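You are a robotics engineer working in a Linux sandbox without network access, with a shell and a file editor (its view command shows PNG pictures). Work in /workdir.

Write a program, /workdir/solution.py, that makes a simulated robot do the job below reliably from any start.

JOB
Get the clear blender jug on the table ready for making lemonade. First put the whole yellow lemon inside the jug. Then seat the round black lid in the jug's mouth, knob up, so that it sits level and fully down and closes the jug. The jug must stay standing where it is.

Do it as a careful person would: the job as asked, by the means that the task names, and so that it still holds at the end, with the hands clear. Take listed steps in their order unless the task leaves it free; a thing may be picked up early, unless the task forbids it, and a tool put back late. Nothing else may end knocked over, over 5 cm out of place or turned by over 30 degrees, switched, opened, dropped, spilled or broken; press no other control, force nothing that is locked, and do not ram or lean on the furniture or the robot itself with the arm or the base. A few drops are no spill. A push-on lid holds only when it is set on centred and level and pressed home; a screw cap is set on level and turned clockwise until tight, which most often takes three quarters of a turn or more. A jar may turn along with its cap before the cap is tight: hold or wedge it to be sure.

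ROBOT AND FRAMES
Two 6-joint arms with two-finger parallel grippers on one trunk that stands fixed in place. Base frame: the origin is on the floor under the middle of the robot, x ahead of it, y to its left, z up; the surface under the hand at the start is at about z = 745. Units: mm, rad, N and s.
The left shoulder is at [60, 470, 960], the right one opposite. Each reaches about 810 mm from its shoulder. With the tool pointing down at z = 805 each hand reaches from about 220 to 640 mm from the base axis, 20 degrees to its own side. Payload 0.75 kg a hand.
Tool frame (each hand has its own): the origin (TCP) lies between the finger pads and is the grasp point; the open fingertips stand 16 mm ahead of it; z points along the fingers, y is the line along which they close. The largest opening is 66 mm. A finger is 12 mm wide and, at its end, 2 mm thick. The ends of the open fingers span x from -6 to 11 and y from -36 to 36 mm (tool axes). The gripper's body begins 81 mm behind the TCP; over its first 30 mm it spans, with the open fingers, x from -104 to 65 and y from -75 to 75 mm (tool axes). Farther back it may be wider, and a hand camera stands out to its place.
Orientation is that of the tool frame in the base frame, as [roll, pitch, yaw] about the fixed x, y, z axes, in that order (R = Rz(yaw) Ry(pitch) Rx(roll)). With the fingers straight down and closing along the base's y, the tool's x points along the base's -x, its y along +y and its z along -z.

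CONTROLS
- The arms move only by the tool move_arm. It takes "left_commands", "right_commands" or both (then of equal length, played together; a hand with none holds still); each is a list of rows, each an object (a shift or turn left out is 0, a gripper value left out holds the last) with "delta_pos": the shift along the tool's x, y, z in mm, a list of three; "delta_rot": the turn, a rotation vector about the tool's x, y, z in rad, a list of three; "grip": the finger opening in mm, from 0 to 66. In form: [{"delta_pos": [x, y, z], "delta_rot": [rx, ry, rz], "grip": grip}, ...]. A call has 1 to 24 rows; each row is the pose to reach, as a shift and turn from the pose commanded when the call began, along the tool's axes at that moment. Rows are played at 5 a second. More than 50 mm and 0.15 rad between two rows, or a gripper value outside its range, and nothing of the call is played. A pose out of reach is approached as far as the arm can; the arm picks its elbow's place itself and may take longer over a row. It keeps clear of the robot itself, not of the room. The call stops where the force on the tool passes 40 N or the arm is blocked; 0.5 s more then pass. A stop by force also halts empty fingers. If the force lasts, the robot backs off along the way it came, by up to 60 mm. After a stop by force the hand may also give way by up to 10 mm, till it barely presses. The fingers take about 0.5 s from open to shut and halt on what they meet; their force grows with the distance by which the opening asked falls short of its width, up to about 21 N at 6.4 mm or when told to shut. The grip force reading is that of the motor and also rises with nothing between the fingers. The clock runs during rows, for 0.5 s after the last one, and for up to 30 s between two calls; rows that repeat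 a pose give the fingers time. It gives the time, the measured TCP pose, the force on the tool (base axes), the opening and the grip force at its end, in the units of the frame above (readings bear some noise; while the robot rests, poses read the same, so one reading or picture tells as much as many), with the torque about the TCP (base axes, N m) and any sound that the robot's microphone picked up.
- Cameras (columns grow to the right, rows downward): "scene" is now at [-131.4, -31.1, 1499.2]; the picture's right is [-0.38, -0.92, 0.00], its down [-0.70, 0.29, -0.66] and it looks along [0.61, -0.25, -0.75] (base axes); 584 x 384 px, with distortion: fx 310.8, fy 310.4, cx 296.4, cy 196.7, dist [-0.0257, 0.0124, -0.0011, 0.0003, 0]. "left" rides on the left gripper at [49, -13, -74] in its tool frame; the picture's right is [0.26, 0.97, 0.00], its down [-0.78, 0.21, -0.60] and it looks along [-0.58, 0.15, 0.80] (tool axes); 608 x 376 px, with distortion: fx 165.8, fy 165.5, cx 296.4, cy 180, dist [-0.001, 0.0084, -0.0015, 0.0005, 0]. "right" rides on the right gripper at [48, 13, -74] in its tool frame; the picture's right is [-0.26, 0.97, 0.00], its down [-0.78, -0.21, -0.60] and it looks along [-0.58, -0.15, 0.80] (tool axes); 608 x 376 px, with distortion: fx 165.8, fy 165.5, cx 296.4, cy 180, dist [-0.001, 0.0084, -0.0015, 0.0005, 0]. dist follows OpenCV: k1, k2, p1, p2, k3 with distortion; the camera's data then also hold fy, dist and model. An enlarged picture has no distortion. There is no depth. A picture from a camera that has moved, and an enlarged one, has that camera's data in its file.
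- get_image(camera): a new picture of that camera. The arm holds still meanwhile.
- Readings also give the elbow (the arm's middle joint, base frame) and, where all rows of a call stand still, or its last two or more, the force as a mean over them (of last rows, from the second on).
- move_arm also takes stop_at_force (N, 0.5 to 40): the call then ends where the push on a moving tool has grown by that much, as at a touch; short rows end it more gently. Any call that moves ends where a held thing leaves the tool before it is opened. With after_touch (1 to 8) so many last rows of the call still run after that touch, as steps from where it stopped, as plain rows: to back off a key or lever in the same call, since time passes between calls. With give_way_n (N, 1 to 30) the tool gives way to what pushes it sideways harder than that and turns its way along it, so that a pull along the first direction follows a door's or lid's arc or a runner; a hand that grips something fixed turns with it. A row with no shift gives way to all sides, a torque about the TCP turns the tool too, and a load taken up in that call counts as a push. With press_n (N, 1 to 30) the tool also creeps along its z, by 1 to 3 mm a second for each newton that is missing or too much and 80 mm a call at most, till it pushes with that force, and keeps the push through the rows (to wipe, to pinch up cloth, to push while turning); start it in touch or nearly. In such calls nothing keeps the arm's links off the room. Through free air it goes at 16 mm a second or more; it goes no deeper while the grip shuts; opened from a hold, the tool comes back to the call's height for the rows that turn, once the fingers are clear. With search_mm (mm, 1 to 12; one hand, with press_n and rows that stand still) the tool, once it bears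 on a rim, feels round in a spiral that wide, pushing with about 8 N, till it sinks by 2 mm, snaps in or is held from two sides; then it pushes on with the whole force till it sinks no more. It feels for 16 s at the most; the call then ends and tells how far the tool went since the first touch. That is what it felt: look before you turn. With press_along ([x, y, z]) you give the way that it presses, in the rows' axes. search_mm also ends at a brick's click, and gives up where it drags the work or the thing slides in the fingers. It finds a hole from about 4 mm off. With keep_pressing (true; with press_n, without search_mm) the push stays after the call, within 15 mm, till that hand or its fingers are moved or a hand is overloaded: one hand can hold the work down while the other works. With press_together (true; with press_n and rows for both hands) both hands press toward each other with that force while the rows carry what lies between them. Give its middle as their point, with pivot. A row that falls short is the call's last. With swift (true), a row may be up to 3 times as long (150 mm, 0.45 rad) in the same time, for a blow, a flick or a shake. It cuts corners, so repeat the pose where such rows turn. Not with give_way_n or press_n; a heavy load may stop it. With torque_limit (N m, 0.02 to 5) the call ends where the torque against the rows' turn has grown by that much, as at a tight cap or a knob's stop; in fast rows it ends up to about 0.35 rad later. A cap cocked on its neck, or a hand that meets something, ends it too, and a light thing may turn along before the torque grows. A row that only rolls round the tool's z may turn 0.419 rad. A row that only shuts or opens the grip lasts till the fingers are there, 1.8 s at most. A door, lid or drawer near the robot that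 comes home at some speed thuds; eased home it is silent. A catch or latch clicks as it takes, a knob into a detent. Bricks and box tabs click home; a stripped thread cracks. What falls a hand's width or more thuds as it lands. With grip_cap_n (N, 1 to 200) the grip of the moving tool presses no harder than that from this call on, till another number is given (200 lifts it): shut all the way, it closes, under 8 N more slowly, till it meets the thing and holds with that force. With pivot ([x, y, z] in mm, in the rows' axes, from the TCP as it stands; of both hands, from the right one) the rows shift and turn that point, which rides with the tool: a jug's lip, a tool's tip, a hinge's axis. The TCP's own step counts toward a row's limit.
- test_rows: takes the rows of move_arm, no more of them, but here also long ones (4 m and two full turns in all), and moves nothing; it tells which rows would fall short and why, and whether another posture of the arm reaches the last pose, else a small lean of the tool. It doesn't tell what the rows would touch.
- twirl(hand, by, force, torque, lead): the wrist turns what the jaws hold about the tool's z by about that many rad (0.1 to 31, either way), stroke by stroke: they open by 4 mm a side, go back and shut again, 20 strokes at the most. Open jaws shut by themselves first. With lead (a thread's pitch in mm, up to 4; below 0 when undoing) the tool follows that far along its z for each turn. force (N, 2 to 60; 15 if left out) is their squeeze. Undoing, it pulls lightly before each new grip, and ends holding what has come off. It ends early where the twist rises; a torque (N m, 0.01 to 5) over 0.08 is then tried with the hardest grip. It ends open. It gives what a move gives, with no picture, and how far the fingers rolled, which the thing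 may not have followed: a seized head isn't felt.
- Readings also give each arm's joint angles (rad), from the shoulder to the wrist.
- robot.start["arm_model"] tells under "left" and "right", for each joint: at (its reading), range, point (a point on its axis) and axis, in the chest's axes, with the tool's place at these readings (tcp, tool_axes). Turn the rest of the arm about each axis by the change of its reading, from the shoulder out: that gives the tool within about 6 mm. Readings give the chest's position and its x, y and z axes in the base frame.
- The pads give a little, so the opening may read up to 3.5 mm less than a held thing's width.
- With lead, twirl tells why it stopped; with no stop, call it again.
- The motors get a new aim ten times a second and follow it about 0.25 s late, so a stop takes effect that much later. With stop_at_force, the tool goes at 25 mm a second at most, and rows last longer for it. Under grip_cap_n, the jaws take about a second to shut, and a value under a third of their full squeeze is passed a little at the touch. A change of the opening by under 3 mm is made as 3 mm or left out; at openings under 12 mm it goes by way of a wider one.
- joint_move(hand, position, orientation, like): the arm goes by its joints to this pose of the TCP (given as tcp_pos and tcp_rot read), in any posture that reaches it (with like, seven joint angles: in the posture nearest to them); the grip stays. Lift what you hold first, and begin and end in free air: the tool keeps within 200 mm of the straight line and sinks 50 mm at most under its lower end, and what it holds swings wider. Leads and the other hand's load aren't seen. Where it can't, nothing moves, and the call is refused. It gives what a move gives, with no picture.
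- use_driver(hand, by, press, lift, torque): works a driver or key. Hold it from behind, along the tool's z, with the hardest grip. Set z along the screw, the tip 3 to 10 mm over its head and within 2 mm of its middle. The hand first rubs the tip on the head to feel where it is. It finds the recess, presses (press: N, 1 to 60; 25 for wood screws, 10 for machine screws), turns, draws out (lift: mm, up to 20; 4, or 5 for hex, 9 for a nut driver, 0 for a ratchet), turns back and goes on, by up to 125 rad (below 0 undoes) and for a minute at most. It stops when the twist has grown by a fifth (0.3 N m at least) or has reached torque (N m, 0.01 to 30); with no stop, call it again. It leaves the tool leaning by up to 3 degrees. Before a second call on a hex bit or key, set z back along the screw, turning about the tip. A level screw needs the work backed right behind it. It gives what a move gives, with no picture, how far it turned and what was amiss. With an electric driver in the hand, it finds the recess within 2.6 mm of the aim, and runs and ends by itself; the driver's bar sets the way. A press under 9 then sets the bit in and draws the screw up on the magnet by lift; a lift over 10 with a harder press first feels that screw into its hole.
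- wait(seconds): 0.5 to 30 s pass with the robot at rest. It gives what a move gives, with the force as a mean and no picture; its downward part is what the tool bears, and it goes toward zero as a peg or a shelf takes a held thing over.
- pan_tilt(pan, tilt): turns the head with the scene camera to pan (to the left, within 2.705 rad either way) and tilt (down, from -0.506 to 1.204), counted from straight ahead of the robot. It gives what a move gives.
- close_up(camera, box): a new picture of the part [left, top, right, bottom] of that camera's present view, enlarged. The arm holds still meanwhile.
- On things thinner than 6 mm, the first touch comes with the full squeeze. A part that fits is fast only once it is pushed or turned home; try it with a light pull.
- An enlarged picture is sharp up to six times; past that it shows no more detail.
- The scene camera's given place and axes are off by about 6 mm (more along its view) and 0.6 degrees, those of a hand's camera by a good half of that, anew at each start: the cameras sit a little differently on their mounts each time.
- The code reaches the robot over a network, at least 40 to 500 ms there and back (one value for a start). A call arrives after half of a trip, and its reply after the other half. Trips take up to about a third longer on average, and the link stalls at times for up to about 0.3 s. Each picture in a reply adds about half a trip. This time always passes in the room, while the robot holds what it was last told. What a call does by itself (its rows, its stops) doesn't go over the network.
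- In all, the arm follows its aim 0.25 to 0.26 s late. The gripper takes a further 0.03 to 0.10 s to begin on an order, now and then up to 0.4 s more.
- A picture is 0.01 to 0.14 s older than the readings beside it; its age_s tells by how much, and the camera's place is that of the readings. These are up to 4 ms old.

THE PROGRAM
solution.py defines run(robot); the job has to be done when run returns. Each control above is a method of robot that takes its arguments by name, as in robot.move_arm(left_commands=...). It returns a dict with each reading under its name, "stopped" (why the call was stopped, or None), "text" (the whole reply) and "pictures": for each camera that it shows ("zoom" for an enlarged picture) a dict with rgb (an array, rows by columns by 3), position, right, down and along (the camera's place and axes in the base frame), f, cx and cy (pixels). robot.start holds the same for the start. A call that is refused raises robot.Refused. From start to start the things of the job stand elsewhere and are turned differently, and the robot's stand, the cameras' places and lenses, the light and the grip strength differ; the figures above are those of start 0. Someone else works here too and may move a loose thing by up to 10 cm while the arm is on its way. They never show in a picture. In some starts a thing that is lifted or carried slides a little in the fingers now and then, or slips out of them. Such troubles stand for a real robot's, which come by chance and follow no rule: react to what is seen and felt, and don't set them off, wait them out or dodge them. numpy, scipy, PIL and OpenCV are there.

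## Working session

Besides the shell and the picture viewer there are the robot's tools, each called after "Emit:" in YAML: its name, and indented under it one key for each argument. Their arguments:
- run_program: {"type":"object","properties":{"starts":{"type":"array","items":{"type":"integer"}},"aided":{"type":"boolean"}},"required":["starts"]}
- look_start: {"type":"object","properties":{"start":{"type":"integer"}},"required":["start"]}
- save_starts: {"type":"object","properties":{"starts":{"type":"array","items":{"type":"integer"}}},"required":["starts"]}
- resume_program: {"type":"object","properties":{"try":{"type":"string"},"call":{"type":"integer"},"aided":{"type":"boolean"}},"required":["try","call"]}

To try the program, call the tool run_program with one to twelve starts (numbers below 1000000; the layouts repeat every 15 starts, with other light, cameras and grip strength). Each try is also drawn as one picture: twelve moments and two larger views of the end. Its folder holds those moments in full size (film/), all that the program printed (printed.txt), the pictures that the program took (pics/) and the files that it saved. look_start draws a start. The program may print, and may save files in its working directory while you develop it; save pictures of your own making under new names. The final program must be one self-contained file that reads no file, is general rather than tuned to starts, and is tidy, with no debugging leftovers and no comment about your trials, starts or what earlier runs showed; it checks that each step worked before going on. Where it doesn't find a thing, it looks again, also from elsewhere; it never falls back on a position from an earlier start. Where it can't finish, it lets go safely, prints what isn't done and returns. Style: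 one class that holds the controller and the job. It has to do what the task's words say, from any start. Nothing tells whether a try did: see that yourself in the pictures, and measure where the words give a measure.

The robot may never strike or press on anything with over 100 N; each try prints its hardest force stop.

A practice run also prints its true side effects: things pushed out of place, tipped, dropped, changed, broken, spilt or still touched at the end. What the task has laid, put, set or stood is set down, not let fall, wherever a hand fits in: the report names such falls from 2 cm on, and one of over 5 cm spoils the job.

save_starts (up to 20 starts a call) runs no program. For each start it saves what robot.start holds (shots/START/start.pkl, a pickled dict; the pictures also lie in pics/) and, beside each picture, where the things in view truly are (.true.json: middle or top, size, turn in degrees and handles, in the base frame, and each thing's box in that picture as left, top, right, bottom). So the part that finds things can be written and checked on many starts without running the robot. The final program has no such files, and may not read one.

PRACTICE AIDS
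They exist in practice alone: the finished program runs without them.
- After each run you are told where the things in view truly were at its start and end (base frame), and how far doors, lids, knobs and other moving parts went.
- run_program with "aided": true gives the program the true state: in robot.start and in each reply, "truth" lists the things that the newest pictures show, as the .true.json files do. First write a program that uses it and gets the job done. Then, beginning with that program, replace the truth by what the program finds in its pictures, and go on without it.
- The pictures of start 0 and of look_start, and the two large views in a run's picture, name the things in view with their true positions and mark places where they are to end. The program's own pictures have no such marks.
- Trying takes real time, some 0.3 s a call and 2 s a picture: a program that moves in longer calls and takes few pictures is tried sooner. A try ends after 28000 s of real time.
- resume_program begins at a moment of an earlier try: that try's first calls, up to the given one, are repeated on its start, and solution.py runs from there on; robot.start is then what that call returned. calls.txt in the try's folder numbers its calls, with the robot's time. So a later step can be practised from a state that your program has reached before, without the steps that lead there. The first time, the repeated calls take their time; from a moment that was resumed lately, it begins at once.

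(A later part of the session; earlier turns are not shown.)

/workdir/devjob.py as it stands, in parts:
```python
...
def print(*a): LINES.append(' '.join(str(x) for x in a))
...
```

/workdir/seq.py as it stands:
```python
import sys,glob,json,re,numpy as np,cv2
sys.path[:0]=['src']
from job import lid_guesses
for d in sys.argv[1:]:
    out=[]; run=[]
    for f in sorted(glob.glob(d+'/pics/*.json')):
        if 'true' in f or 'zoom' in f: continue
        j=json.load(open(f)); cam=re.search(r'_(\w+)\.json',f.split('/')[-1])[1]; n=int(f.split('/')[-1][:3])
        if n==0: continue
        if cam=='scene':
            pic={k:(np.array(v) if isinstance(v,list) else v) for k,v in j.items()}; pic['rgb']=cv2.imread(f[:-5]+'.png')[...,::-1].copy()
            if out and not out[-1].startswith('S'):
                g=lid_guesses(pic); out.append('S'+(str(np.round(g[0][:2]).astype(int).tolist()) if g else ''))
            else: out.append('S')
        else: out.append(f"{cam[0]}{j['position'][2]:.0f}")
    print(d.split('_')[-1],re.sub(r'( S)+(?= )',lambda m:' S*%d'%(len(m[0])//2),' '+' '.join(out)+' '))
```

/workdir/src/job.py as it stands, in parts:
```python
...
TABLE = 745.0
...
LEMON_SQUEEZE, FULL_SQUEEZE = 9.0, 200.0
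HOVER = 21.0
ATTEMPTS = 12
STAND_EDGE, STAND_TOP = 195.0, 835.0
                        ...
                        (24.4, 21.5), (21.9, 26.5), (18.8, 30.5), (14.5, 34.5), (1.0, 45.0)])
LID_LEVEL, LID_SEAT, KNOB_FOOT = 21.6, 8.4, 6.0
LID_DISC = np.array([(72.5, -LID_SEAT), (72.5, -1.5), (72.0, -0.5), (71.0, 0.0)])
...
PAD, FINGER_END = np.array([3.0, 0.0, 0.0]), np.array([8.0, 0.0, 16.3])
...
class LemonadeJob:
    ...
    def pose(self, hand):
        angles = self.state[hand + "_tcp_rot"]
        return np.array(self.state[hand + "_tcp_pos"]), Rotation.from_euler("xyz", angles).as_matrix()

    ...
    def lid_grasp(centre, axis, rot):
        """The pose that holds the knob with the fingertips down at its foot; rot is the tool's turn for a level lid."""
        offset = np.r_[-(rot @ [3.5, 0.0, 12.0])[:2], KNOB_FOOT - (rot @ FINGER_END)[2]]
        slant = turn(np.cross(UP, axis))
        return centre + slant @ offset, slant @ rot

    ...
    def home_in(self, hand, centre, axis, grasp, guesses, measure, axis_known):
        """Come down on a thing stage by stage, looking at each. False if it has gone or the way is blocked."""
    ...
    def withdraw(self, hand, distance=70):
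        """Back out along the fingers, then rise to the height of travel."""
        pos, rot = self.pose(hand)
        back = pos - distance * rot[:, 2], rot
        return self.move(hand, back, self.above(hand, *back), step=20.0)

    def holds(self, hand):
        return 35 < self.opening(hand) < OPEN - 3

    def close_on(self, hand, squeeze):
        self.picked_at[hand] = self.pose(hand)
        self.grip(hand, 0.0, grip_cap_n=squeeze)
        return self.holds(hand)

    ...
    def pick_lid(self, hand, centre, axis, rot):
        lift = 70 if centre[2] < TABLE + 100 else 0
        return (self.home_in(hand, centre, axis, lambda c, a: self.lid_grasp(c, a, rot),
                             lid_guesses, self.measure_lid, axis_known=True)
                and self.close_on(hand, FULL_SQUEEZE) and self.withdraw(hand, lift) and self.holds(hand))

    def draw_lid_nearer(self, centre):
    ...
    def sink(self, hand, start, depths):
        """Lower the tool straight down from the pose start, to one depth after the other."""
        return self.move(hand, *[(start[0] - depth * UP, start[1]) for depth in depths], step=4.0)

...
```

Emit:
run_program:
  starts: [204,209,208,201,205,210]

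```text
start 204: the program ran to its end; ended at 66 s after 63 calls; force stops 0; side effects: none; picture: runs/021_start204/film.png
truly, at the start (base frame, mm): lemon middle [524.0, 163.0, 773.0], turned -90.0 degrees; blender jug middle [359.0, -20.0, 848.0], turned 169.0 degrees; blender lid middle [552.0, -197.0, 764.0], turned -63.0 degrees
truly, at the end (base frame, mm): lemon middle [524.0, 163.0, 773.0], turned -90.0 degrees; blender jug middle [359.0, -20.0, 848.0], turned 169.0 degrees; blender lid middle [539.0, -205.0, 764.0], turned -67.0 degrees; sugar pourer middle [820.0, -99.0, 812.0], turned -135.0 degrees; empty ginger can middle [813.0, -389.0, 806.0], turned -35.0 degrees
truly, parts that move: label maker p key slides from 0 (shut) to 2 (open) mm: -0 at the start, -0 to -0 on the way, -0 at the end; label maker l key slides from 0 (shut) to 2 (open) mm: -0 at the start, -0 to -0 on the way, -0 at the end; label maker k key slides from 0 (shut) to 2 (open) mm: -0 at the start, -0 to -0 on the way, -0 at the end
right tilt 8 span 539
at grasp tcp [ 552.3 -201.2  795.5] lid in tool [ 3.4  0.3 22.8] tips over level [5.8 5.9] F [-19.2, -11.0, 4.2] op 66.1
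down 2 tcp [ 553.4 -200.9  794.7] lid in tool [ 4.7  0.8 21.8] tips over level [4.9 5.1] F [-10.5, -5.2, 4.4] op 66.1
down 4 tcp [ 554.  -200.3  793.7] lid in tool [ 5.3  0.5 20.4] tips over level [3.7 3.8] F [-4.6, -3.5, 4.9] op 66.1
down 6 tcp [ 553.4 -201.4  788.7] lid in tool [ 3.3  1.  15.8] tips over level [-1.1 -1.1] F [-13.5, -7.4, 2.7] op 66.1
down 8 tcp [ 553.4 -201.4  788.6] lid in tool [ 3.3  1.1 15.7] tips over level [-1.2 -1.1] F [0.5, 0.2, 5.2] op 66.1
down 11 tcp [ 554.4 -200.9  788.5] lid in tool [ 3.4  1.1 15.6] tips over level [-1.3 -1.3] F [-1.1, -0.1, 9.5] op 66.1
closed tcp [ 554.5 -200.8  788.6] lid in tool [ 3.4  0.4 15.5] tips over level [-1.4 -1.3] F [-6.6, -3.1, 7.4] op 50.1
lifted unseen

start 209: the program ran to its end; ended at 70 s after 67 calls; force stops 0; side effects: none; picture: runs/021_start209/film.png
truly, at the start (base frame, mm): lemon middle [577.0, 55.0, 773.0], turned 66.0 degrees; blender jug middle [368.0, -55.0, 848.0], turned 121.0 degrees; blender lid middle [613.0, -235.0, 764.0], turned -81.0 degrees
truly, at the end (base frame, mm): lemon middle [577.0, 55.0, 773.0], turned 66.0 degrees; blender jug middle [368.0, -55.0, 848.0], turned 121.0 degrees; blender lid middle [613.0, -233.0, 764.0], turned -82.0 degrees; empty ginger can middle [813.0, -389.0, 806.0], turned -35.0 degrees; sugar pourer middle [820.0, -99.0, 812.0], turned -135.0 degrees; salt shaker middle [905.0, -156.0, 789.0], turned -135.0 degrees; pepper mill middle [955.0, -219.0, 835.0], turned -135.0 degrees
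truly, parts that move: label maker p key slides from 0 (shut) to 2 (open) mm: -0 at the start, -0 to -0 on the way, -0 at the end
right tilt 18 span 543
at grasp tcp [ 610.9 -237.4  794. ] lid in tool [ 8.4  0.3 24.2] tips over level [7.5 7.7] F [-10.4, -4.0, 4.3] op 65.9
down 2 tcp [ 610.7 -237.5  792.2] lid in tool [ 7.6  0.2 22.6] tips over level [5.8 6. ] F [-13.2, -5.3, 4.1] op 65.9
down 4 tcp [ 611.5 -237.5  791.1] lid in tool [ 8.1  0.5 21.5] tips over level [4.8 5. ] F [-9.3, -4.0, 4.6] op 65.9
down 6 tcp [ 611.9 -237.2  788.9] lid in tool [ 7.6  0.5 19.1] tips over level [2.4 2.6] F [-8.0, -3.9, 4.5] op 65.9
down 8 tcp [ 612.9 -236.9  788.3] lid in tool [ 8.7  0.4 18.3] tips over level [2.  2.2] F [2.7, 1.1, 4.9] op 65.9
down 11 tcp [ 612.3 -237.   785.9] lid in tool [ 7.3  0.5 16.2] tips over level [-0.4 -0.3] F [-1.1, -0.8, 6.3] op 65.9
closed tcp [ 612.4 -236.5  785.9] lid in tool [ 7.   0.4 16.2] tips over level [-0.5 -0.3] F [-2.6, -2.2, 6.3] op 49.7
lifted tcp [ 569.9 -255.1 1022.6] lid in tool [ 8.8  0.7 21. ] tips over level [4.5 5. ] F [1.9, 1.2, -9.1] op 49.4

start 208: the program ran to its end; ended at 80 s after 68 calls; force stops 0; side effects: none; picture: runs/021_start208/film.png
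truly, at the start (base frame, mm): lemon middle [368.0, -12.0, 773.0], turned 46.0 degrees; blender jug middle [373.0, -171.0, 848.0], turned -15.0 degrees; blender lid middle [658.0, -159.0, 764.0], turned 82.0 degrees; empty cherry can middle [430.0, 450.0, 806.0], turned -40.0 degrees; label maker clear key middle [338.0, 355.0, 774.0], slid to -0.0 (shut 0.0, open 2.0); label maker a key middle [382.0, 365.0, 774.0], slid to -0.0 (shut 0.0, open 2.0); label maker q key middle [402.0, 375.0, 774.0], slid to -0.0 (shut 0.0, open 2.0); label maker z key middle [362.0, 345.0, 774.0], slid to -0.0 (shut 0.0, open 2.0); label maker s key middle [382.0, 345.0, 774.0], slid to -0.0 (shut 0.0, open 2.0); label maker w key middle [402.0, 355.0, 774.0], slid to -0.0 (shut 0.0, open 2.0); label maker x key middle [362.0, 325.0, 774.0], slid to -0.0 (shut 0.0, open 2.0); label maker d key middle [382.0, 325.0, 774.0], slid to -0.0 (shut 0.0, open 2.0); label maker e key middle [402.0, 335.0, 774.0], slid to -0.0 (shut 0.0, open 2.0); label maker c key middle [362.0, 305.0, 774.0], slid to -0.0 (shut 0.0, open 2.0); label maker f key middle [382.0, 305.0, 774.0], slid to -0.0 (shut 0.0, open 2.0); label maker r key middle [402.0, 315.0, 774.0], slid to -0.0 (shut 0.0, open 2.0)
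truly, at the end (base frame, mm): lemon middle [368.0, -12.0, 773.0], turned 46.0 degrees; blender jug middle [373.0, -171.0, 848.0], turned -15.0 degrees; blender lid middle [657.0, -164.0, 764.0], turned 82.0 degrees; empty cherry can middle [430.0, 450.0, 806.0], turned -40.0 degrees; label maker clear key middle [338.0, 355.0, 774.0], slid to -0.0 (shut 0.0, open 2.0); label maker a key middle [382.0, 365.0, 774.0], slid to -0.0 (shut 0.0, open 2.0); label maker q key middle [402.0, 375.0, 774.0], slid to -0.0 (shut 0.0, open 2.0); label maker z key middle [362.0, 345.0, 774.0], slid to -0.0 (shut 0.0, open 2.0); label maker s key middle [382.0, 345.0, 774.0], slid to -0.0 (shut 0.0, open 2.0); label maker w key middle [402.0, 355.0, 774.0], slid to -0.0 (shut 0.0, open 2.0); sugar pourer middle [750.0, 110.0, 812.0], turned -90.0 degrees; label maker x key middle [362.0, 325.0, 774.0], slid to -0.0 (shut 0.0, open 2.0); label maker e key middle [402.0, 335.0, 774.0], slid to -0.0 (shut 0.0, open 2.0); label maker d key middle [382.0, 325.0, 774.0], slid to -0.0 (shut 0.0, open 2.0); label maker c key middle [362.0, 305.0, 774.0], slid to -0.0 (shut 0.0, open 2.0); label maker r key middle [402.0, 315.0, 774.0], slid to -0.0 (shut 0.0, open 2.0)
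truly, parts that move: label maker clear key slides from 0 (shut) to 2 (open) mm: -0 at the start, -0 to -0 on the way, -0 at the end; label maker a key slides from 0 (shut) to 2 (open) mm: -0 at the start, -0 to -0 on the way, -0 at the end; label maker q key slides from 0 (shut) to 2 (open) mm: -0 at the start, -0 to -0 on the way, -0 at the end; label maker z key slides from 0 (shut) to 2 (open) mm: -0 at the start, -0 to -0 on the way, -0 at the end; label maker s key slides from 0 (shut) to 2 (open) mm: -0 at the start, -0 to -0 on the way, -0 at the end; label maker w key slides from 0 (shut) to 2 (open) mm: -0 at the start, -0 to -0 on the way, -0 at the end; label maker x key slides from 0 (shut) to 2 (open) mm: -0 at the start, -0 to -0 on the way, -0 at the end; label maker d key slides from 0 (shut) to 2 (open) mm: -0 at the start, -0 to -0 on the way, -0 at the end
right tilt 30 span 558
at grasp tcp [ 651.9 -163.2  799.7] lid in tool [ 8.4  0.9 21.8] tips over level [4.6 5.3] F [-21.2, -10.3, 5.4] op 66.1
down 2 tcp [ 652.5 -162.9  798.2] lid in tool [ 8.2  0.9 20.1] tips over level [3.  3.7] F [-16.4, -7.9, 4.8] op 66.1
down 4 tcp [ 653.8 -162.3  798.1] lid in tool [ 9.6  0.9 19.4] tips over level [3.1 3.8] F [-6.1, -2.3, 3.8] op 66.1
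down 6 tcp [ 653.8 -162.6  795.8] lid in tool [ 8.2  1.2 17.6] tips over level [0.9 1.5] F [0.7, 1.6, 3.8] op 66.1
down 8 tcp [ 654.1 -162.9  795.5] lid in tool [ 7.9  0.9 17.3] tips over level [0.6 1.1] F [-21.8, -11.2, 6.1] op 66.1
down 11 tcp [ 655.  -162.3  795.5] lid in tool [ 6.6 -1.4 18.5] tips over level [1.7 0.6] F [-14.1, -7.6, 7.6] op 66.1
closed tcp [ 655.  -161.8  795.5] lid in tool [ 7.  -2.7 18.3] tips over level [1.7 0.8] F [-1.7, -1.1, 8.4] op 50.4
lifted tcp [ 609.8 -186.5 1021.4] lid in tool [ 6.9 -1.3 17.7] tips over level [0.7 0.6] F [-1.5, 0.0, -10.0] op 50.4

start 201: the program ran to its end; ended at 72 s after 69 calls; force stops 0; side effects: none; picture: runs/021_start201/film.png
truly, at the start (base frame, mm): lemon middle [318.0, 13.0, 773.0], turned 10.0 degrees; blender jug middle [361.0, -139.0, 848.0], turned -163.0 degrees; blender lid middle [693.0, -185.0, 764.0], turned -16.0 degrees; empty cherry can middle [430.0, 450.0, 806.0], turned -40.0 degrees; label maker clear key middle [338.0, 355.0, 774.0], slid to -0.0 (shut 0.0, open 2.0); label maker a key middle [382.0, 365.0, 774.0], slid to -0.0 (shut 0.0, open 2.0); label maker q key middle [402.0, 375.0, 774.0], slid to -0.0 (shut 0.0, open 2.0); label maker z key middle [362.0, 345.0, 774.0], slid to -0.0 (shut 0.0, open 2.0); label maker s key middle [382.0, 345.0, 774.0], slid to -0.0 (shut 0.0, open 2.0); label maker w key middle [402.0, 355.0, 774.0], slid to -0.0 (shut 0.0, open 2.0); label maker x key middle [362.0, 325.0, 774.0], slid to -0.0 (shut 0.0, open 2.0); label maker d key middle [382.0, 325.0, 774.0], slid to -0.0 (shut 0.0, open 2.0); label maker e key middle [402.0, 335.0, 774.0], slid to -0.0 (shut 0.0, open 2.0); label maker c key middle [362.0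, 305.0, 774.0], slid to -0.0 (shut 0.0, open 2.0); label maker f key middle [382.0, 305.0, 774.0], slid to -0.0 (shut 0.0, open 2.0); label maker r key middle [402.0, 315.0, 774.0], slid to -0.0 (shut 0.0, open 2.0)
truly, at the end (base frame, mm): lemon middle [318.0, 13.0, 773.0], turned 10.0 degrees; blender jug middle [361.0, -139.0, 848.0], turned -163.0 degrees; blender lid middle [690.0, -188.0, 764.0], turned -18.0 degrees; empty cherry can middle [430.0, 450.0, 806.0], turned -40.0 degrees; label maker clear key middle [338.0, 355.0, 774.0], slid to -0.0 (shut 0.0, open 2.0); label maker a key middle [382.0, 365.0, 774.0], slid to -0.0 (shut 0.0, open 2.0); label maker q key middle [402.0, 375.0, 774.0], slid to -0.0 (shut 0.0, open 2.0); label maker z key middle [362.0, 345.0, 774.0], slid to -0.0 (shut 0.0, open 2.0); label maker s key middle [382.0, 345.0, 774.0], slid to -0.0 (shut 0.0, open 2.0); label maker w key middle [402.0, 355.0, 774.0], slid to -0.0 (shut 0.0, open 2.0); label maker x key middle [362.0, 325.0, 774.0], slid to -0.0 (shut 0.0, open 2.0); label maker d key middle [382.0, 325.0, 774.0], slid to -0.0 (shut 0.0, open 2.0); label maker e key middle [402.0, 335.0, 774.0], slid to -0.0 (shut 0.0, open 2.0); label maker c key middle [362.0, 305.0, 774.0], slid to -0.0 (shut 0.0, open 2.0); label maker r key middle [402.0, 315.0, 774.0], slid to -0.0 (shut 0.0, open 2.0); label maker f key middle [382.0, 305.0, 774.0], slid to -0.0 (shut 0.0, open 2.0)
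truly, parts that move: label maker clear key slides from 0 (shut) to 2 (open) mm: -0 at the start, -0 to -0 on the way, -0 at the end; label maker a key slides from 0 (shut) to 2 (open) mm: -0 at the start, -0 to -0 on the way, -0 at the end; label maker q key slides from 0 (shut) to 2 (open) mm: -0 at the start, -0 to -0 on the way, -0 at the end; label maker z key slides from 0 (shut) to 2 (open) mm: -0 at the start, -0 to -0 on the way, -0 at the end; label maker s key slides from 0 (shut) to 2 (open) mm: -0 at the start, -0 to -0 on the way, -0 at the end; label maker w key slides from 0 (shut) to 2 (open) mm: -0 at the start, -0 to -0 on the way, -0 at the end; label maker x key slides from 0 (shut) to 2 (open) mm: -0 at the start, -0 to -0 on the way, -0 at the end; label maker d key slides from 0 (shut) to 2 (open) mm: -0 at the start, -0 to -0 on the way, -0 at the end
right tilt 35 span 570
at grasp tcp [ 688.  -194.2  795.9] lid in tool [10.7  0.5 22. ] tips over level [5.9 6.4] F [-26.6, -11.4, 3.5] op 66.0
down 2 tcp [ 687.9 -194.1  794.1] lid in tool [ 9.5  0.5 20.4] tips over level [4.  4.4] F [-21.0, -9.0, 4.8] op 66.0
down 4 tcp [ 688.1 -194.   793.6] lid in tool [ 9.5  0.5 20.1] tips over level [3.7 4.2] F [-12.8, -5.2, 4.7] op 66.0
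down 6 tcp [ 687.9 -193.8  790.4] lid in tool [ 6.  -0.8 18.2] tips over level [0.5 0.2] F [-14.6, -6.4, 5.9] op 66.0
down 8 tcp [ 688.3 -193.6  789.3] lid in tool [ 5.5 -1.6 17.3] tips over level [-0.3 -1.2] F [-16.1, -7.0, 5.7] op 66.0
down 11 tcp [ 689.8 -193.   789.3] lid in tool [ 6.8 -1.6 16.7] tips over level [-0.  -0.8] F [-2.4, -0.9, 6.7] op 66.0
closed tcp [ 689.9 -192.8  789.3] lid in tool [ 6.5 -2.  17.1] tips over level [ 0.2 -0.7] F [-18.0, -6.6, 5.9] op 49.7
lifted tcp [ 635.6 -216.7 1020.5] lid in tool [ 6.1 -1.1 16.2] tips over level [-0.8 -1.5] F [-0.3, 0.4, -9.8] op 49.7

start 205: the program ran to its end; ended at 57 s after 65 calls; force stops 0; side effects: none; picture: runs/021_start205/film.png
truly, at the start (base frame, mm): lemon middle [576.0, 69.0, 773.0], turned -40.0 degrees; blender jug middle [380.0, -25.0, 848.0], turned 77.0 degrees; blender lid middle [615.0, -139.0, 764.0], turned -167.0 degrees
truly, at the end (base frame, mm): lemon middle [576.0, 69.0, 773.0], turned -40.0 degrees; blender jug middle [380.0, -25.0, 848.0], turned 77.0 degrees; blender lid middle [600.0, -145.0, 764.0], turned -171.0 degrees; sugar pourer middle [820.0, -99.0, 812.0], turned -135.0 degrees; empty ginger can middle [813.0, -389.0, 806.0], turned -35.0 degrees; salt shaker middle [905.0, -156.0, 789.0], turned -135.0 degrees; pepper mill middle [955.0, -219.0, 835.0], turned -135.0 degrees; label maker p key middle [634.0, 207.0, 774.0], slid to -0.0 (shut 0.0, open 2.0)
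truly, parts that move: label maker p key slides from 0 (shut) to 2 (open) mm: -0 at the start, -0 to -0 on the way, -0 at the end; label maker l key slides from 0 (shut) to 2 (open) mm: -0 at the start, -0 to -0 on the way, -0 at the end; label maker k key slides from 0 (shut) to 2 (open) mm: -0 at the start, -0 to -0 on the way, -0 at the end; label maker m key slides from 0 (shut) to 2 (open) mm: -0 at the start, -0 to -0 on the way, -0 at the end; label maker j key slides from 0 (shut) to 2 (open) mm: -0 at the start, -0 to -0 on the way, -0 at the end; label maker o key slides from 0 (shut) to 2 (open) mm: -0 at the start, -0 to -0 on the way, -0 at the end; label maker print key slides from 0 (shut) to 2 (open) mm: -0 at the start, -0 to -0 on the way, -0 at the end; label maker n key slides from 0 (shut) to 2 (open) mm: -0 at the start, -0 to -0 on the way, -0 at the end
right tilt 28 span 546
at grasp tcp [ 606.5 -129.3  798.7] lid in tool [10.6 -1.5 22. ] tips over level [6.5 6. ] F [-19.3, -12.8, 3.9] op 65.9
down 2 tcp [ 606.7 -129.4  798.2] lid in tool [10.4 -1.3 21.6] tips over level [6.  5.5] F [-12.2, -7.2, 4.1] op 65.9
down 4 tcp [ 606.2 -129.6  792.9] lid in tool [ 7.2 -1.1 17. ] tips over level [0.5 0.1] F [-15.8, -10.3, 3.5] op 65.9
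down 6 tcp [ 607.7 -128.9  793.5] lid in tool [ 9.2 -1.2 16.9] tips over level [1.4 0.8] F [-6.3, -3.9, 4.2] op 65.9
down 8 tcp [ 608.3 -128.7  793.1] lid in tool [ 7.6  0.7 17.5] tips over level [0.3 1.5] F [5.7, 5.5, 4.1] op 65.9
down 11 tcp [ 608.5 -128.5  792.7] lid in tool [ 9.5 -1.1 15.8] tips over level [ 0.4 -0. ] F [0.4, 1.0, 7.0] op 65.9
closed tcp [ 608.6 -128.4  792.4] lid in tool [ 9.8  0.9 15.4] tips over level [ 0.  -0.1] F [-10.1, -7.9, 6.1] op 49.9
lifted unseen

start 210: the program ran to its end; ended at 70 s after 66 calls; force stops 0; side effects: none; picture: runs/021_start210/film.png
truly, at the start (base frame, mm): lemon middle [261.0, -7.0, 773.0], turned -161.0 degrees; blender jug middle [263.0, -168.0, 848.0], turned 92.0 degrees; blender lid middle [544.0, -64.0, 764.0], turned -47.0 degrees; empty cherry can middle [380.0, 400.0, 806.0], turned -40.0 degrees; label maker q key middle [352.0, 325.0, 774.0], slid to -0.0 (shut 0.0, open 2.0); label maker a key middle [332.0, 315.0, 774.0], slid to -0.0 (shut 0.0, open 2.0); label maker clear key middle [288.0, 305.0, 774.0], slid to -0.0 (shut 0.0, open 2.0); label maker w key middle [352.0, 305.0, 774.0], slid to -0.0 (shut 0.0, open 2.0); label maker z key middle [312.0, 295.0, 774.0], slid to -0.0 (shut 0.0, open 2.0); label maker s key middle [332.0, 295.0, 774.0], slid to -0.0 (shut 0.0, open 2.0); label maker e key middle [352.0, 285.0, 774.0], slid to -0.0 (shut 0.0, open 2.0); label maker x key middle [312.0, 275.0, 774.0], slid to -0.0 (shut 0.0, open 2.0); label maker d key middle [332.0, 275.0, 774.0], slid to -0.0 (shut 0.0, open 2.0); label maker r key middle [352.0, 265.0, 774.0], slid to -0.0 (shut 0.0, open 2.0); label maker c key middle [312.0, 255.0, 774.0], slid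 to -0.0 (shut 0.0, open 2.0); label maker f key middle [332.0, 255.0, 774.0], slid to -0.0 (shut 0.0, open 2.0)
truly, at the end (base frame, mm): lemon middle [261.0, -7.0, 773.0], turned -161.0 degrees; blender jug middle [263.0, -168.0, 848.0], turned 92.0 degrees; blender lid middle [543.0, -64.0, 764.0], turned -39.0 degrees; sugar pourer middle [700.0, 60.0, 812.0], turned -90.0 degrees; empty cherry can middle [380.0, 400.0, 806.0], turned -40.0 degrees; label maker p key middle [352.0, 145.0, 774.0], slid to -0.0 (shut 0.0, open 2.0); label maker q key middle [352.0, 325.0, 774.0], slid to -0.0 (shut 0.0, open 2.0); label maker a key middle [332.0, 315.0, 774.0], slid to -0.0 (shut 0.0, open 2.0); label maker o key middle [352.0, 165.0, 774.0], slid to -0.0 (shut 0.0, open 2.0); label maker w key middle [352.0, 305.0, 774.0], slid to -0.0 (shut 0.0, open 2.0); label maker l key middle [332.0, 155.0, 774.0], slid to -0.0 (shut 0.0, open 2.0); label maker clear key middle [288.0, 305.0, 774.0], slid to -0.0 (shut 0.0, open 2.0); label maker s key middle [332.0, 295.0, 774.0], slid to -0.0 (shut 0.0, open 2.0); label maker z key middle [312.0, 295.0, 774.0], slid to -0.0 (shut 0.0, open 2.0); label maker e key middle [352.0, 285.0, 774.0], slid to -0.0 (shut 0.0, open 2.0); label maker d key middle [332.0, 275.0, 774.0], slid to -0.0 (shut 0.0, open 2.0)
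truly, parts that move: label maker q key slides from 0 (shut) to 2 (open) mm: -0 at the start, -0 to -0 on the way, -0 at the end; label maker a key slides from 0 (shut) to 2 (open) mm: -0 at the start, -0 to -0 on the way, -0 at the end; label maker clear key slides from 0 (shut) to 2 (open) mm: -0 at the start, -0 to -0 on the way, -0 at the end; label maker w key slides from 0 (shut) to 2 (open) mm: -0 at the start, -0 to -0 on the way, -0 at the end; label maker z key slides from 0 (shut) to 2 (open) mm: -0 at the start, -0 to -0 on the way, -0 at the end; label maker s key slides from 0 (shut) to 2 (open) mm: -0 at the start, -0 to -0 on the way, -0 at the end; label maker e key slides from 0 (shut) to 2 (open) mm: -0 at the start, -0 to -0 on the way, -0 at the end; label maker x key slides from 0 (shut) to 2 (open) mm: -0 at the start, -0 to -0 on the way, -0 at the end
right tilt 20 span 561
at grasp tcp [540.4 -66.9 795.2] lid in tool [ 7.1  0.8 23.9] tips over level [6.8 6.9] F [-19.8, -16.0, 3.5] op 66.0
down 2 tcp [541.3 -66.  794.4] lid in tool [ 8.2  0.6 22.6] tips over level [5.9 6.1] F [-13.5, -10.8, 5.0] op 66.0
down 4 tcp [541.9 -65.7 791.8] lid in tool [ 7.6 -1.6 21.6] tips over level [5.2 4.4] F [-9.5, -8.0, 4.5] op 66.0
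down 6 tcp [541.7 -65.9 788.9] lid in tool [ 6.6  1.  17.2] tips over level [0.3 0.4] F [-8.9, -7.6, 3.1] op 66.0
down 8 tcp [542.  -65.7 788.6] lid in tool [ 7.   1.1 16.9] tips over level [0.1 0.3] F [2.5, 2.8, 4.4] op 66.0
down 11 tcp [542.1 -65.3 787.9] lid in tool [ 6.9  0.6 16.3] tips over level [-0.5 -0.3] F [5.2, 3.6, 6.8] op 66.0
closed tcp [542.3 -65.3 787.8] lid in tool [ 6.9  0.2 16.2] tips over level [-0.6 -0.4] F [6.8, 4.8, 8.1] op 50.8
lifted tcp [ 493.4 -105.9 1022. ] lid in tool [ 6.   0.5 16.7] tips over level [-0.4 -0.3] F [-0.6, -1.7, -10.0] op 49.8
```

```bash
cd /workdir && cp final_v2.py solution.py; python3 - <<'E'
import cv2,numpy as np,glob
rows=[]
for s in (204,205,209,210):
    f=sorted(glob.glob(f'runs/021_start{s}/pics/*_right.png'))
    rows.append(np.hstack([cv2.resize(cv2.imread(x),(480,300)) for x in (f[-8],f[-2],f[-1])]))
cv2.imwrite('/tmp/s021.png',np.vstack(rows))
E
tail -14 runs/021_start204/calls.txt; tail -14 runs/021_start205/calls.txt
```

```text
50 48.9 s close_up
51 50.6 s move_arm
52 50.8 s get_image
53 51.3 s close_up
54 54.0 s move_arm
55 54.2 s get_image
56 54.5 s close_up
57 56.2 s move_arm
58 58.6 s move_arm
59 58.8 s get_image
60 59.1 s close_up
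61 62.1 s move_arm
62 63.4 s move_arm
63 66.2 s move_arm
52 43.2 s close_up
53 44.6 s move_arm
54 44.7 s get_image
55 44.8 s close_up
56 47.2 s move_arm
57 47.3 s get_image
58 47.4 s close_up
59 48.9 s move_arm
60 50.7 s move_arm
61 50.8 s get_image
62 50.9 s close_up
63 53.6 s move_arm
64 54.8 s move_arm
65 57.4 s move_arm
```

View /tmp/s021.png

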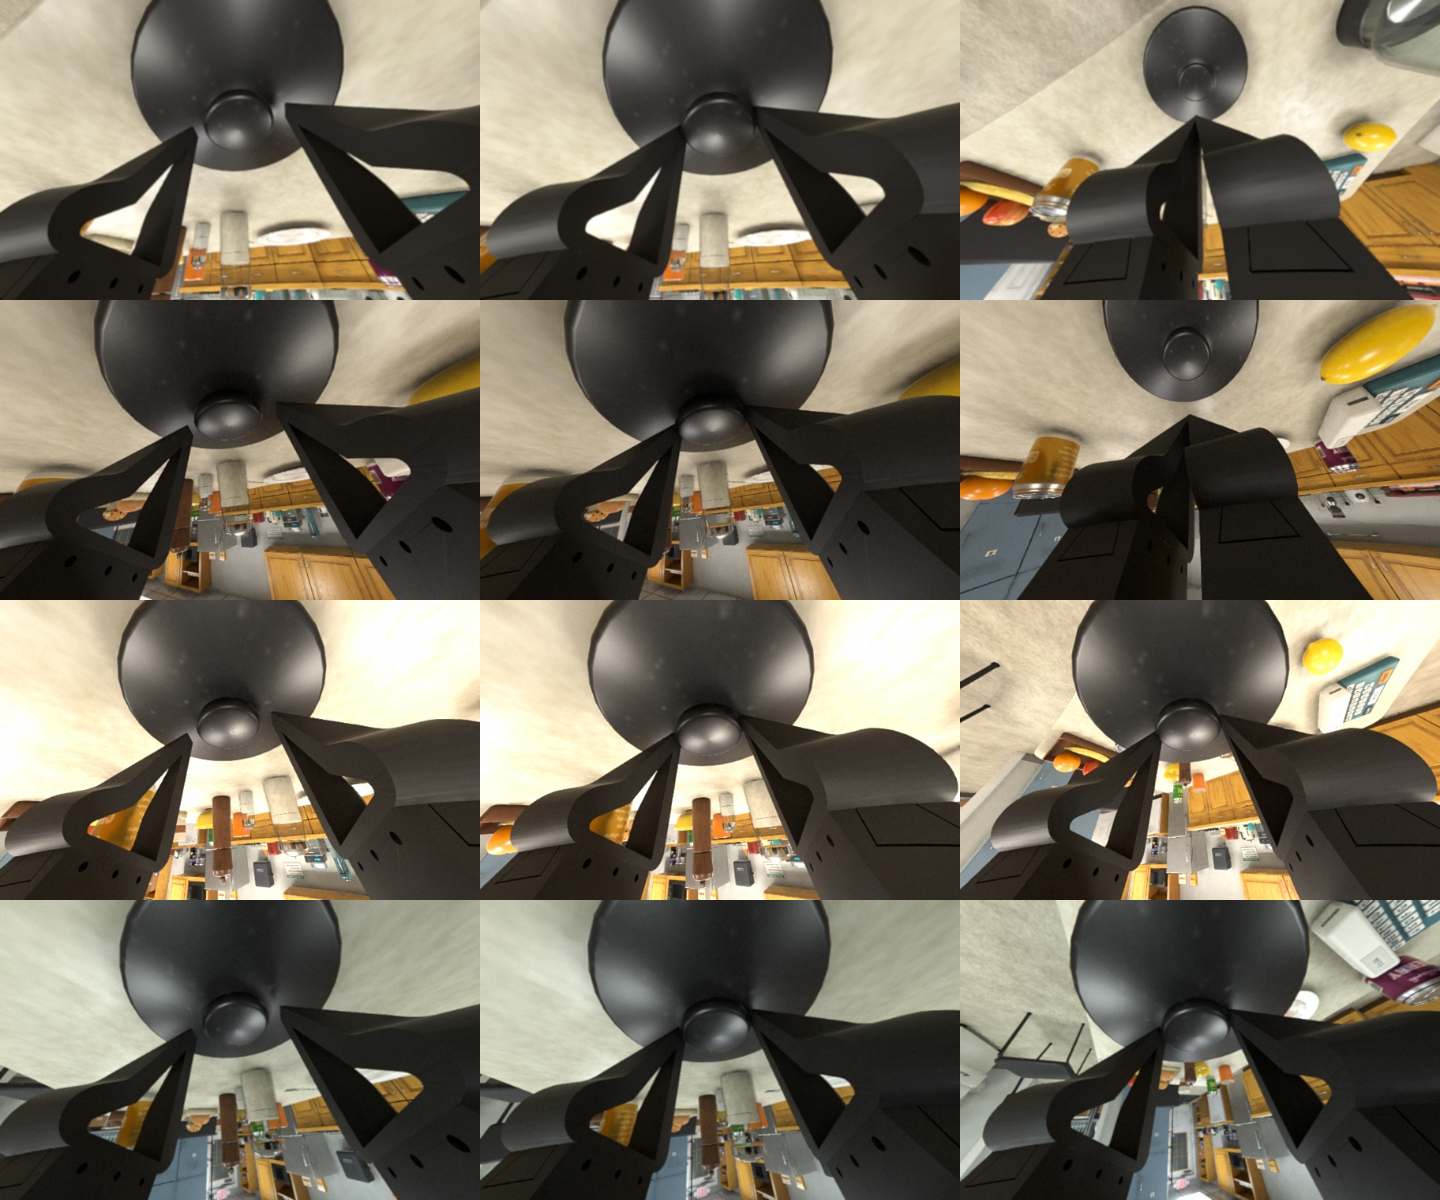

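```bash
cd /workdir && cp final_v2.py src/job.py && python3 - <<'E'
p='src/job.py'; s=open(p).read()
def rep(a,b):
    global s
    assert s.count(a)==1,(a,s.count(a)); s=s.replace(a,b)
rep('ATTEMPTS = 12','ATTEMPTS = 18')
rep('HOVER = 21.0\n','HOVER, TIP_CLEARANCE = 21.0, 6.0\n')
rep('LID_LEVEL, LID_SEAT, KNOB_FOOT = 21.6, 8.4, 6.0','LID_LEVEL, LID_SEAT = 21.6, 8.4')
rep('''"""The pose that holds the knob with the fingertips down at its foot; rot is the tool's turn for a level lid."""''',
    '''"""The pose with the fingertips beside the knob, just clear of the lid; rot is the tool's turn for a level lid."""''')
rep('KNOB_FOOT - (rot @ FINGER_END)[2]','TIP_CLEARANCE - (rot @ FINGER_END)[2]')
rep('''        lift = 70 if centre[2] < TABLE + 100 else 0
        return (self.home_in(hand, centre, axis, lambda c, a: self.lid_grasp(c, a, rot),
                             lid_guesses, self.measure_lid, axis_known=True)
                and self.close_on(hand, FULL_SQUEEZE) and self.withdraw(hand, lift) and self.holds(hand))
''','''        """The knob is low, so the fingertips come down till they rest on the lid before they close."""
        if not self.home_in(hand, centre, axis, lambda c, a: self.lid_grasp(c, a, rot),
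                            lid_guesses, self.measure_lid, axis_known=True):
            return False
        on_table, (pos, turned) = centre[2] < TABLE + 100, self.pose(hand)
        if on_table:
            self.sink(hand, (pos, turned), TIP_CLEARANCE + np.array([-2.0, 1.0, 4.0]))
            self.hold = self.hold[0] + turned.T @ (pos - self.pose(hand)[0]) * [1, 0, 1], self.hold[1]
        return self.close_on(hand, FULL_SQUEEZE) and self.withdraw(hand, 70 if on_table else 0) and self.holds(hand)
''')
open(p,'w').write(s)
E
cat > solution.py <<'E'
import sys; sys.path[:0]=['/workdir/src']
import numpy as np
import job as J
_play=J.LemonadeJob.play
def play(s,hand,poses,grip=None,**k):
    r=_play(s,hand,poses,grip,**k)
    st=s.state
    extra=[l[:70] for l in st['text'].split('\n') if not l.startswith(('left','right','chest','head','clock'))]
    if extra or grip==0:
        print(st['clock'],hand,np.round(s.pose(hand)[0]),'op',st[hand+'_opening'],'F',st[hand+'_contact_force'],extra)
    return r
J.LemonadeJob.play=play
def run(robot): J.run(robot)
E
python3 -c "import sys; sys.path[:0]=['src']; import job"; awk 'length>125' src/job.py
```

```text
(no output)
```

Emit:
run_program:
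  starts: [204,209,205,102,104,112]

```text
start 204: the program ran to its end; ended at 177 s after 144 calls; force stops 0; side effects: none; picture: runs/022_start204/film.png
truly, at the start (base frame, mm): lemon middle [524.0, 163.0, 773.0], turned -90.0 degrees; blender jug middle [359.0, -20.0, 848.0], turned 169.0 degrees; blender lid middle [552.0, -197.0, 764.0], turned -63.0 degrees
truly, at the end (base frame, mm): lemon middle [395.0, -41.0, 804.0], turned -125.0 degrees; blender jug middle [360.0, -20.0, 848.0], turned 169.0 degrees; blender lid middle [385.0, -26.0, 957.0], turned -44.0 degrees
truly, parts that move: label maker print key slides from 0 (shut) to 2 (open) mm: -0 at the start, -0 to -0 on the way, -0 at the end; label maker l key slides from 0 (shut) to 2 (open) mm: -0 at the start, -0 to -0 on the way, -0 at the end; label maker p key slides from 0 (shut) to 2 (open) mm: -0 at the start, -0 to -0 on the way, -0 at the end; label maker m key slides from 0 (shut) to 2 (open) mm: -0 at the start, -0 to -0 on the way, -0 at the end; label maker k key slides from 0 (shut) to 2 (open) mm: -0 at the start, -0 to -0 on the way, -0 at the end; label maker o key slides from 0 (shut) to 2 (open) mm: -0 at the start, -0 to -0 on the way, -0 at the end; label maker n key slides from 0 (shut) to 2 (open) mm: -0 at the start, -0 to -0 on the way, -0 at the end; label maker j key slides from 0 (shut) to 2 (open) mm: -0 at the start, -0 to -0 on the way, -0 at the end
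48.3 left [524. 157. 776.] op 54.9 F [11.3, -7.7, 4.5] []
69.2 left [388. -26. 939.] op 66.1 F [2.4, -2.1, 3.9] ['heard: thud']
124.0 right [ 557. -199.  789.] op 50.4 F [-3.9, -3.1, 7.4] []
Done: the lemon is in the jug and the lid is seated.

start 209: the program ran to its end; ended at 168 s after 147 calls; force stops 0; side effects: none; picture: runs/022_start209/film.png
truly, at the start (base frame, mm): lemon middle [577.0, 55.0, 773.0], turned 66.0 degrees; blender jug middle [368.0, -55.0, 848.0], turned 121.0 degrees; blender lid middle [613.0, -235.0, 764.0], turned -81.0 degrees
truly, at the end (base frame, mm): lemon middle [354.0, -81.0, 802.0], turned -67.0 degrees; blender jug middle [368.0, -55.0, 848.0], turned 121.0 degrees; blender lid middle [378.0, -76.0, 957.0], turned -56.0 degrees
truly, parts that move: label maker p key slides from 0 (shut) to 2 (open) mm: -0 at the start, -0 to -0 on the way, -0 at the end; label maker l key slides from 0 (shut) to 2 (open) mm: -0 at the start, -0 to -0 on the way, -0 at the end; label maker o key slides from 0 (shut) to 2 (open) mm: -0 at the start, -0 to -0 on the way, -0 at the end; label maker print key slides from 0 (shut) to 2 (open) mm: -0 at the start, -0 to -0 on the way, -0 at the end; label maker k key slides from 0 (shut) to 2 (open) mm: -0 at the start, -0 to -0 on the way, -0 at the end; label maker i key slides from 0 (shut) to 2 (open) mm: -0 at the start, -0 to -0 on the way, -0 at the end; label maker u key slides from 0 (shut) to 2 (open) mm: -0 at the start, -0 to -0 on the way, -0 at the end; label maker space key slides from 0 (shut) to 2 (open) mm: -0 at the start, -0 to -0 on the way, -0 at the end
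41.2 left [580.  70. 785.] op 54.8 F [-11.7, 9.1, 1.8] []
72.0 left [386. -67. 962.] op 65.9 F [-4.0, 3.6, 3.0] ['heard: thud']
124.0 right [ 611. -236.  786.] op 49.4 F [-8.6, -2.2, 6.4] []
Done: the lemon is in the jug and the lid is seated.

start 205: the program ran to its end; ended at 157 s after 152 calls; force stops 0; side effects: none; picture: runs/022_start205/film.png
truly, at the start (base frame, mm): lemon middle [576.0, 69.0, 773.0], turned -40.0 degrees; blender jug middle [380.0, -25.0, 848.0], turned 77.0 degrees; blender lid middle [615.0, -139.0, 764.0], turned -167.0 degrees
truly, at the end (base frame, mm): lemon middle [400.0, -57.0, 802.0], turned -120.0 degrees; blender jug middle [380.0, -25.0, 848.0], turned 78.0 degrees; blender lid middle [377.0, -48.0, 957.0], turned -148.0 degrees
truly, parts that move: label maker p key slides from 0 (shut) to 2 (open) mm: -0 at the start, -0 to -0 on the way, -0 at the end; label maker l key slides from 0 (shut) to 2 (open) mm: -0 at the start, -0 to -0 on the way, -0 at the end; label maker o key slides from 0 (shut) to 2 (open) mm: -0 at the start, -0 to -0 on the way, -0 at the end; label maker k key slides from 0 (shut) to 2 (open) mm: -0 at the start, -0 to -0 on the way, -0 at the end; label maker i key slides from 0 (shut) to 2 (open) mm: -0 at the start, -0 to -0 on the way, -0 at the end; label maker m key slides from 0 (shut) to 2 (open) mm: -0 at the start, -0 to -0 on the way, -0 at the end; label maker print key slides from 0 (shut) to 2 (open) mm: -0 at the start, -0 to -0 on the way, -0 at the end; label maker j key slides from 0 (shut) to 2 (open) mm: -0 at the start, -0 to -0 on the way, -0 at the end
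41.2 left [586.  81. 776.] op 55.4 F [-10.5, 8.6, 3.0] []
67.2 left [392. -42. 956.] op 65.9 F [5.0, -5.3, 4.1] ['heard: thud']
112.8 right [ 607. -128.  793.] op 49.6 F [-11.5, -8.5, 4.8] []
Done: the lemon is in the jug and the lid is seated.

start 102: the program ran to its end; ended at 203 s after 189 calls; force stops 0; side effects: none; picture: runs/022_start102/film.png
truly, at the start (base frame, mm): lemon middle [532.0, 117.0, 773.0], turned 65.0 degrees; blender jug middle [341.0, -24.0, 848.0], turned 44.0 degrees; blender lid middle [648.0, -183.0, 764.0], turned 20.0 degrees
truly, at the end (base frame, mm): lemon middle [348.0, -51.0, 802.0], turned 89.0 degrees; blender jug middle [341.0, -24.0, 848.0], turned 44.0 degrees; blender lid middle [321.0, -40.0, 957.0], turned 44.0 degrees
truly, parts that move: label maker print key slides from 0 (shut) to 2 (open) mm: -0 at the start, -0 to -0 on the way, -0 at the end; label maker p key slides from 0 (shut) to 2 (open) mm: -0 at the start, -0 to -0 on the way, -0 at the end; label maker l key slides from 0 (shut) to 2 (open) mm: -0 at the start, -0 to -0 on the way, -0 at the end; label maker m key slides from 0 (shut) to 2 (open) mm: -0 at the start, -0 to -0 on the way, -0 at the end; label maker o key slides from 0 (shut) to 2 (open) mm: -0 at the start, -0 to -0 on the way, -0 at the end; label maker k key slides from 0 (shut) to 2 (open) mm: -0 at the start, -0 to -0 on the way, -0 at the end; label maker n key slides from 0 (shut) to 2 (open) mm: -0 at the start, -0 to -0 on the way, -0 at the end; label maker i key slides from 0 (shut) to 2 (open) mm: -0 at the start, -0 to -0 on the way, -0 at the end
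40.1 left [534. 111. 773.] op 54.5 F [11.6, -7.9, 5.3] []
64.4 left [321. -51. 933.] op 66.0 F [2.7, -4.7, 5.6] ['heard: thud']
111.4 right [ 646. -186.  789.] op 50.3 F [-12.4, -7.1, 6.3] []
116.0 right [ 598. -214.  988.] op 0.0 F [5.9, 3.3, 4.6] ['heard: thud', 'stopped in row 9 (right hand): the held thing left the tool; the comma']
162.2 right [ 604. -209.  788.] op 49.5 F [-5.2, -1.8, 6.7] []
Done: the lemon is in the jug and the lid is seated.

start 104: the program ran to its end; ended at 256 s after 183 calls; force stops 0; side effects: none; picture: runs/022_start104/film.png
truly, at the start (base frame, mm): lemon middle [577.0, 55.0, 773.0], turned 66.0 degrees; blender jug middle [368.0, -55.0, 848.0], turned 121.0 degrees; blender lid middle [613.0, -235.0, 764.0], turned -81.0 degrees
truly, at the end (base frame, mm): lemon middle [373.0, -88.0, 804.0], turned -71.0 degrees; blender jug middle [368.0, -55.0, 848.0], turned 121.0 degrees; blender lid middle [378.0, -75.0, 957.0], turned -56.0 degrees
truly, parts that move: label maker p key slides from 0 (shut) to 2 (open) mm: -0 at the start, -0 to -0 on the way, -0 at the end; label maker l key slides from 0 (shut) to 2 (open) mm: -0 at the start, -0 to -0 on the way, -0 at the end; label maker o key slides from 0 (shut) to 2 (open) mm: -0 at the start, -0 to -0 on the way, -0 at the end; label maker print key slides from 0 (shut) to 2 (open) mm: -0 at the start, -0 to -0 on the way, -0 at the end; label maker k key slides from 0 (shut) to 2 (open) mm: -0 at the start, -0 to -0 on the way, -0 at the end; label maker m key slides from 0 (shut) to 2 (open) mm: -0 at the start, -0 to -0 on the way, -0 at the end; label maker i key slides from 0 (shut) to 2 (open) mm: -0 at the start, -0 to -0 on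 the way, -0 at the end; label maker j key slides from 0 (shut) to 2 (open) mm: -0 at the start, -0 to -0 on the way, -0 at the end
49.2 left [582.  70. 785.] op 54.4 F [-12.2, 9.2, 3.3] []
81.5 left [389. -67. 963.] op 66.0 F [-6.9, 9.1, 0.0] ['heard: thud']
197.6 right [ 557. -202.  786.] op 50.0 F [-1.8, -1.2, 6.4] []
Done: the lemon is in the jug and the lid is seated.

start 112: the program ran to its end; ended at 158 s after 150 calls; force stops 0; side effects: none; picture: runs/022_start112/film.png
truly, at the start (base frame, mm): lemon middle [420.0, 0.0, 773.0], turned 168.0 degrees; blender jug middle [285.0, -156.0, 848.0], turned 93.0 degrees; blender lid middle [671.0, -189.0, 764.0], turned 86.0 degrees; empty cherry can middle [380.0, 400.0, 806.0], turned -40.0 degrees; label maker q key middle [352.0, 325.0, 774.0], slid to -0.0 (shut 0.0, open 2.0); label maker a key middle [332.0, 315.0, 774.0], slid to -0.0 (shut 0.0, open 2.0); label maker clear key middle [288.0, 305.0, 774.0], slid to -0.0 (shut 0.0, open 2.0); label maker w key middle [352.0, 305.0, 774.0], slid to -0.0 (shut 0.0, open 2.0); label maker z key middle [312.0, 295.0, 774.0], slid to -0.0 (shut 0.0, open 2.0); label maker s key middle [332.0, 295.0, 774.0], slid to -0.0 (shut 0.0, open 2.0); label maker e key middle [352.0, 285.0, 774.0], slid to -0.0 (shut 0.0, open 2.0); label maker x key middle [312.0, 275.0, 774.0], slid to -0.0 (shut 0.0, open 2.0); label maker d key middle [332.0, 275.0, 774.0], slid to -0.0 (shut 0.0, open 2.0); label maker r key middle [352.0, 265.0, 774.0], slid to -0.0 (shut 0.0, open 2.0); label maker c key middle [312.0, 255.0, 774.0], slid to -0.0 (shut 0.0, open 2.0); label maker f key middle [332.0, 255.0, 774.0], slid to -0.0 (shut 0.0, open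 2.0)
truly, at the end (base frame, mm): lemon middle [300.0, -199.0, 803.0], turned 37.0 degrees; blender jug middle [285.0, -156.0, 848.0], turned 93.0 degrees; blender lid middle [286.0, -179.0, 957.0], turned 113.0 degrees; empty cherry can middle [380.0, 400.0, 806.0], turned -40.0 degrees; label maker q key middle [352.0, 325.0, 774.0], slid to -0.0 (shut 0.0, open 2.0); label maker a key middle [332.0, 315.0, 774.0], slid to -0.0 (shut 0.0, open 2.0); label maker w key middle [352.0, 305.0, 774.0], slid to -0.0 (shut 0.0, open 2.0); label maker clear key middle [288.0, 305.0, 774.0], slid to -0.0 (shut 0.0, open 2.0); label maker s key middle [332.0, 295.0, 774.0], slid to -0.0 (shut 0.0, open 2.0); label maker z key middle [312.0, 295.0, 774.0], slid to -0.0 (shut 0.0, open 2.0); label maker e key middle [352.0, 285.0, 774.0], slid to -0.0 (shut 0.0, open 2.0); label maker d key middle [332.0, 275.0, 774.0], slid to -0.0 (shut 0.0, open 2.0); label maker x key middle [312.0, 275.0, 774.0], slid to -0.0 (shut 0.0, open 2.0); label maker r key middle [352.0, 265.0, 774.0], slid to -0.0 (shut 0.0, open 2.0); label maker f key middle [332.0, 255.0, 774.0], slid to -0.0 (shut 0.0, open 2.0); label maker c key middle [312.0, 255.0, 774.0], slid to -0.0 (shut 0.0, open 2.0)
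truly, parts that move: label maker q key slides from 0 (shut) to 2 (open) mm: -0 at the start, -0 to -0 on the way, -0 at the end; label maker a key slides from 0 (shut) to 2 (open) mm: -0 at the start, -0 to -0 on the way, -0 at the end; label maker clear key slides from 0 (shut) to 2 (open) mm: -0 at the start, -0 to -0 on the way, -0 at the end; label maker w key slides from 0 (shut) to 2 (open) mm: -0 at the start, -0 to -0 on the way, -0 at the end; label maker z key slides from 0 (shut) to 2 (open) mm: -0 at the start, -0 to -0 on the way, -0 at the end; label maker s key slides from 0 (shut) to 2 (open) mm: -0 at the start, -0 to -0 on the way, -0 at the end; label maker e key slides from 0 (shut) to 2 (open) mm: -0 at the start, -0 to -0 on the way, -0 at the end; label maker x key slides from 0 (shut) to 2 (open) mm: -0 at the start, -0 to -0 on the way, -0 at the end
40.6 right [414.   1. 772.] op 53.5 F [1.6, 2.0, 2.1] []
64.9 right [ 290. -182.  923.] op 66.0 F [2.5, 3.9, 5.1] ['heard: thud']
110.4 right [ 668. -187.  788.] op 50.9 F [-9.3, -3.7, 4.0] []
Done: the lemon is in the jug and the lid is seated.
```

```bash
cd /workdir && python3 seq.py runs/022_start104; cp src/job.py final_v3.py && cp final_v3.py solution.py && diff final_v2.py solution.py; python3 -m pyflakes solution.py 2>&1 | head
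```

```text
start104  S*4 l1102 l1019 l921 l904 l882 l863 l1049 S[612, -240] S*9 r1095 r1013 r929 r900 S[556, -208] S*4 r1104 r1024 r939 r908 r886 r865 S[624, -160] S*5 
20,21c20,21
< HOVER = 21.0
< ATTEMPTS = 12
---
> HOVER, TIP_CLEARANCE = 21.0, 6.0
> ATTEMPTS = 18
33c33
< LID_LEVEL, LID_SEAT, KNOB_FOOT = 21.6, 8.4, 6.0
---
> LID_LEVEL, LID_SEAT = 21.6, 8.4
522,523c522,523
<         """The pose that holds the knob with the fingertips down at its foot; rot is the tool's turn for a level lid."""
<         offset = np.r_[-(rot @ [3.5, 0.0, 12.0])[:2], KNOB_FOOT - (rot @ FINGER_END)[2]]
---
>         """The pose with the fingertips beside the knob, just clear of the lid; rot is the tool's turn for a level lid."""
>         offset = np.r_[-(rot @ [3.5, 0.0, 12.0])[:2], TIP_CLEARANCE - (rot @ FINGER_END)[2]]
863,866c863,871
<         lift = 70 if centre[2] < TABLE + 100 else 0
<         return (self.home_in(hand, centre, axis, lambda c, a: self.lid_grasp(c, a, rot),
<                              lid_guesses, self.measure_lid, axis_known=True)
<                 and self.close_on(hand, FULL_SQUEEZE) and self.withdraw(hand, lift) and self.holds(hand))
---
>         """The knob is low, so the fingertips come down till they rest on the lid before they close."""
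>         if not self.home_in(hand, centre, axis, lambda c, a: self.lid_grasp(c, a, rot),
>                             lid_guesses, self.measure_lid, axis_known=True):
>             return False
>         on_table, (pos, turned) = centre[2] < TABLE + 100, self.pose(hand)
>         if on_table:
>             self.sink(hand, (pos, turned), TIP_CLEARANCE + np.array([-2.0, 1.0, 4.0]))
>             self.hold = self.hold[0] + turned.T @ (pos - self.pose(hand)[0]) * [1, 0, 1], self.hold[1]
>         return self.close_on(hand, FULL_SQUEEZE) and self.withdraw(hand, 70 if on_table else 0) and self.holds(hand)
python3.13: No module named pyflakes
```

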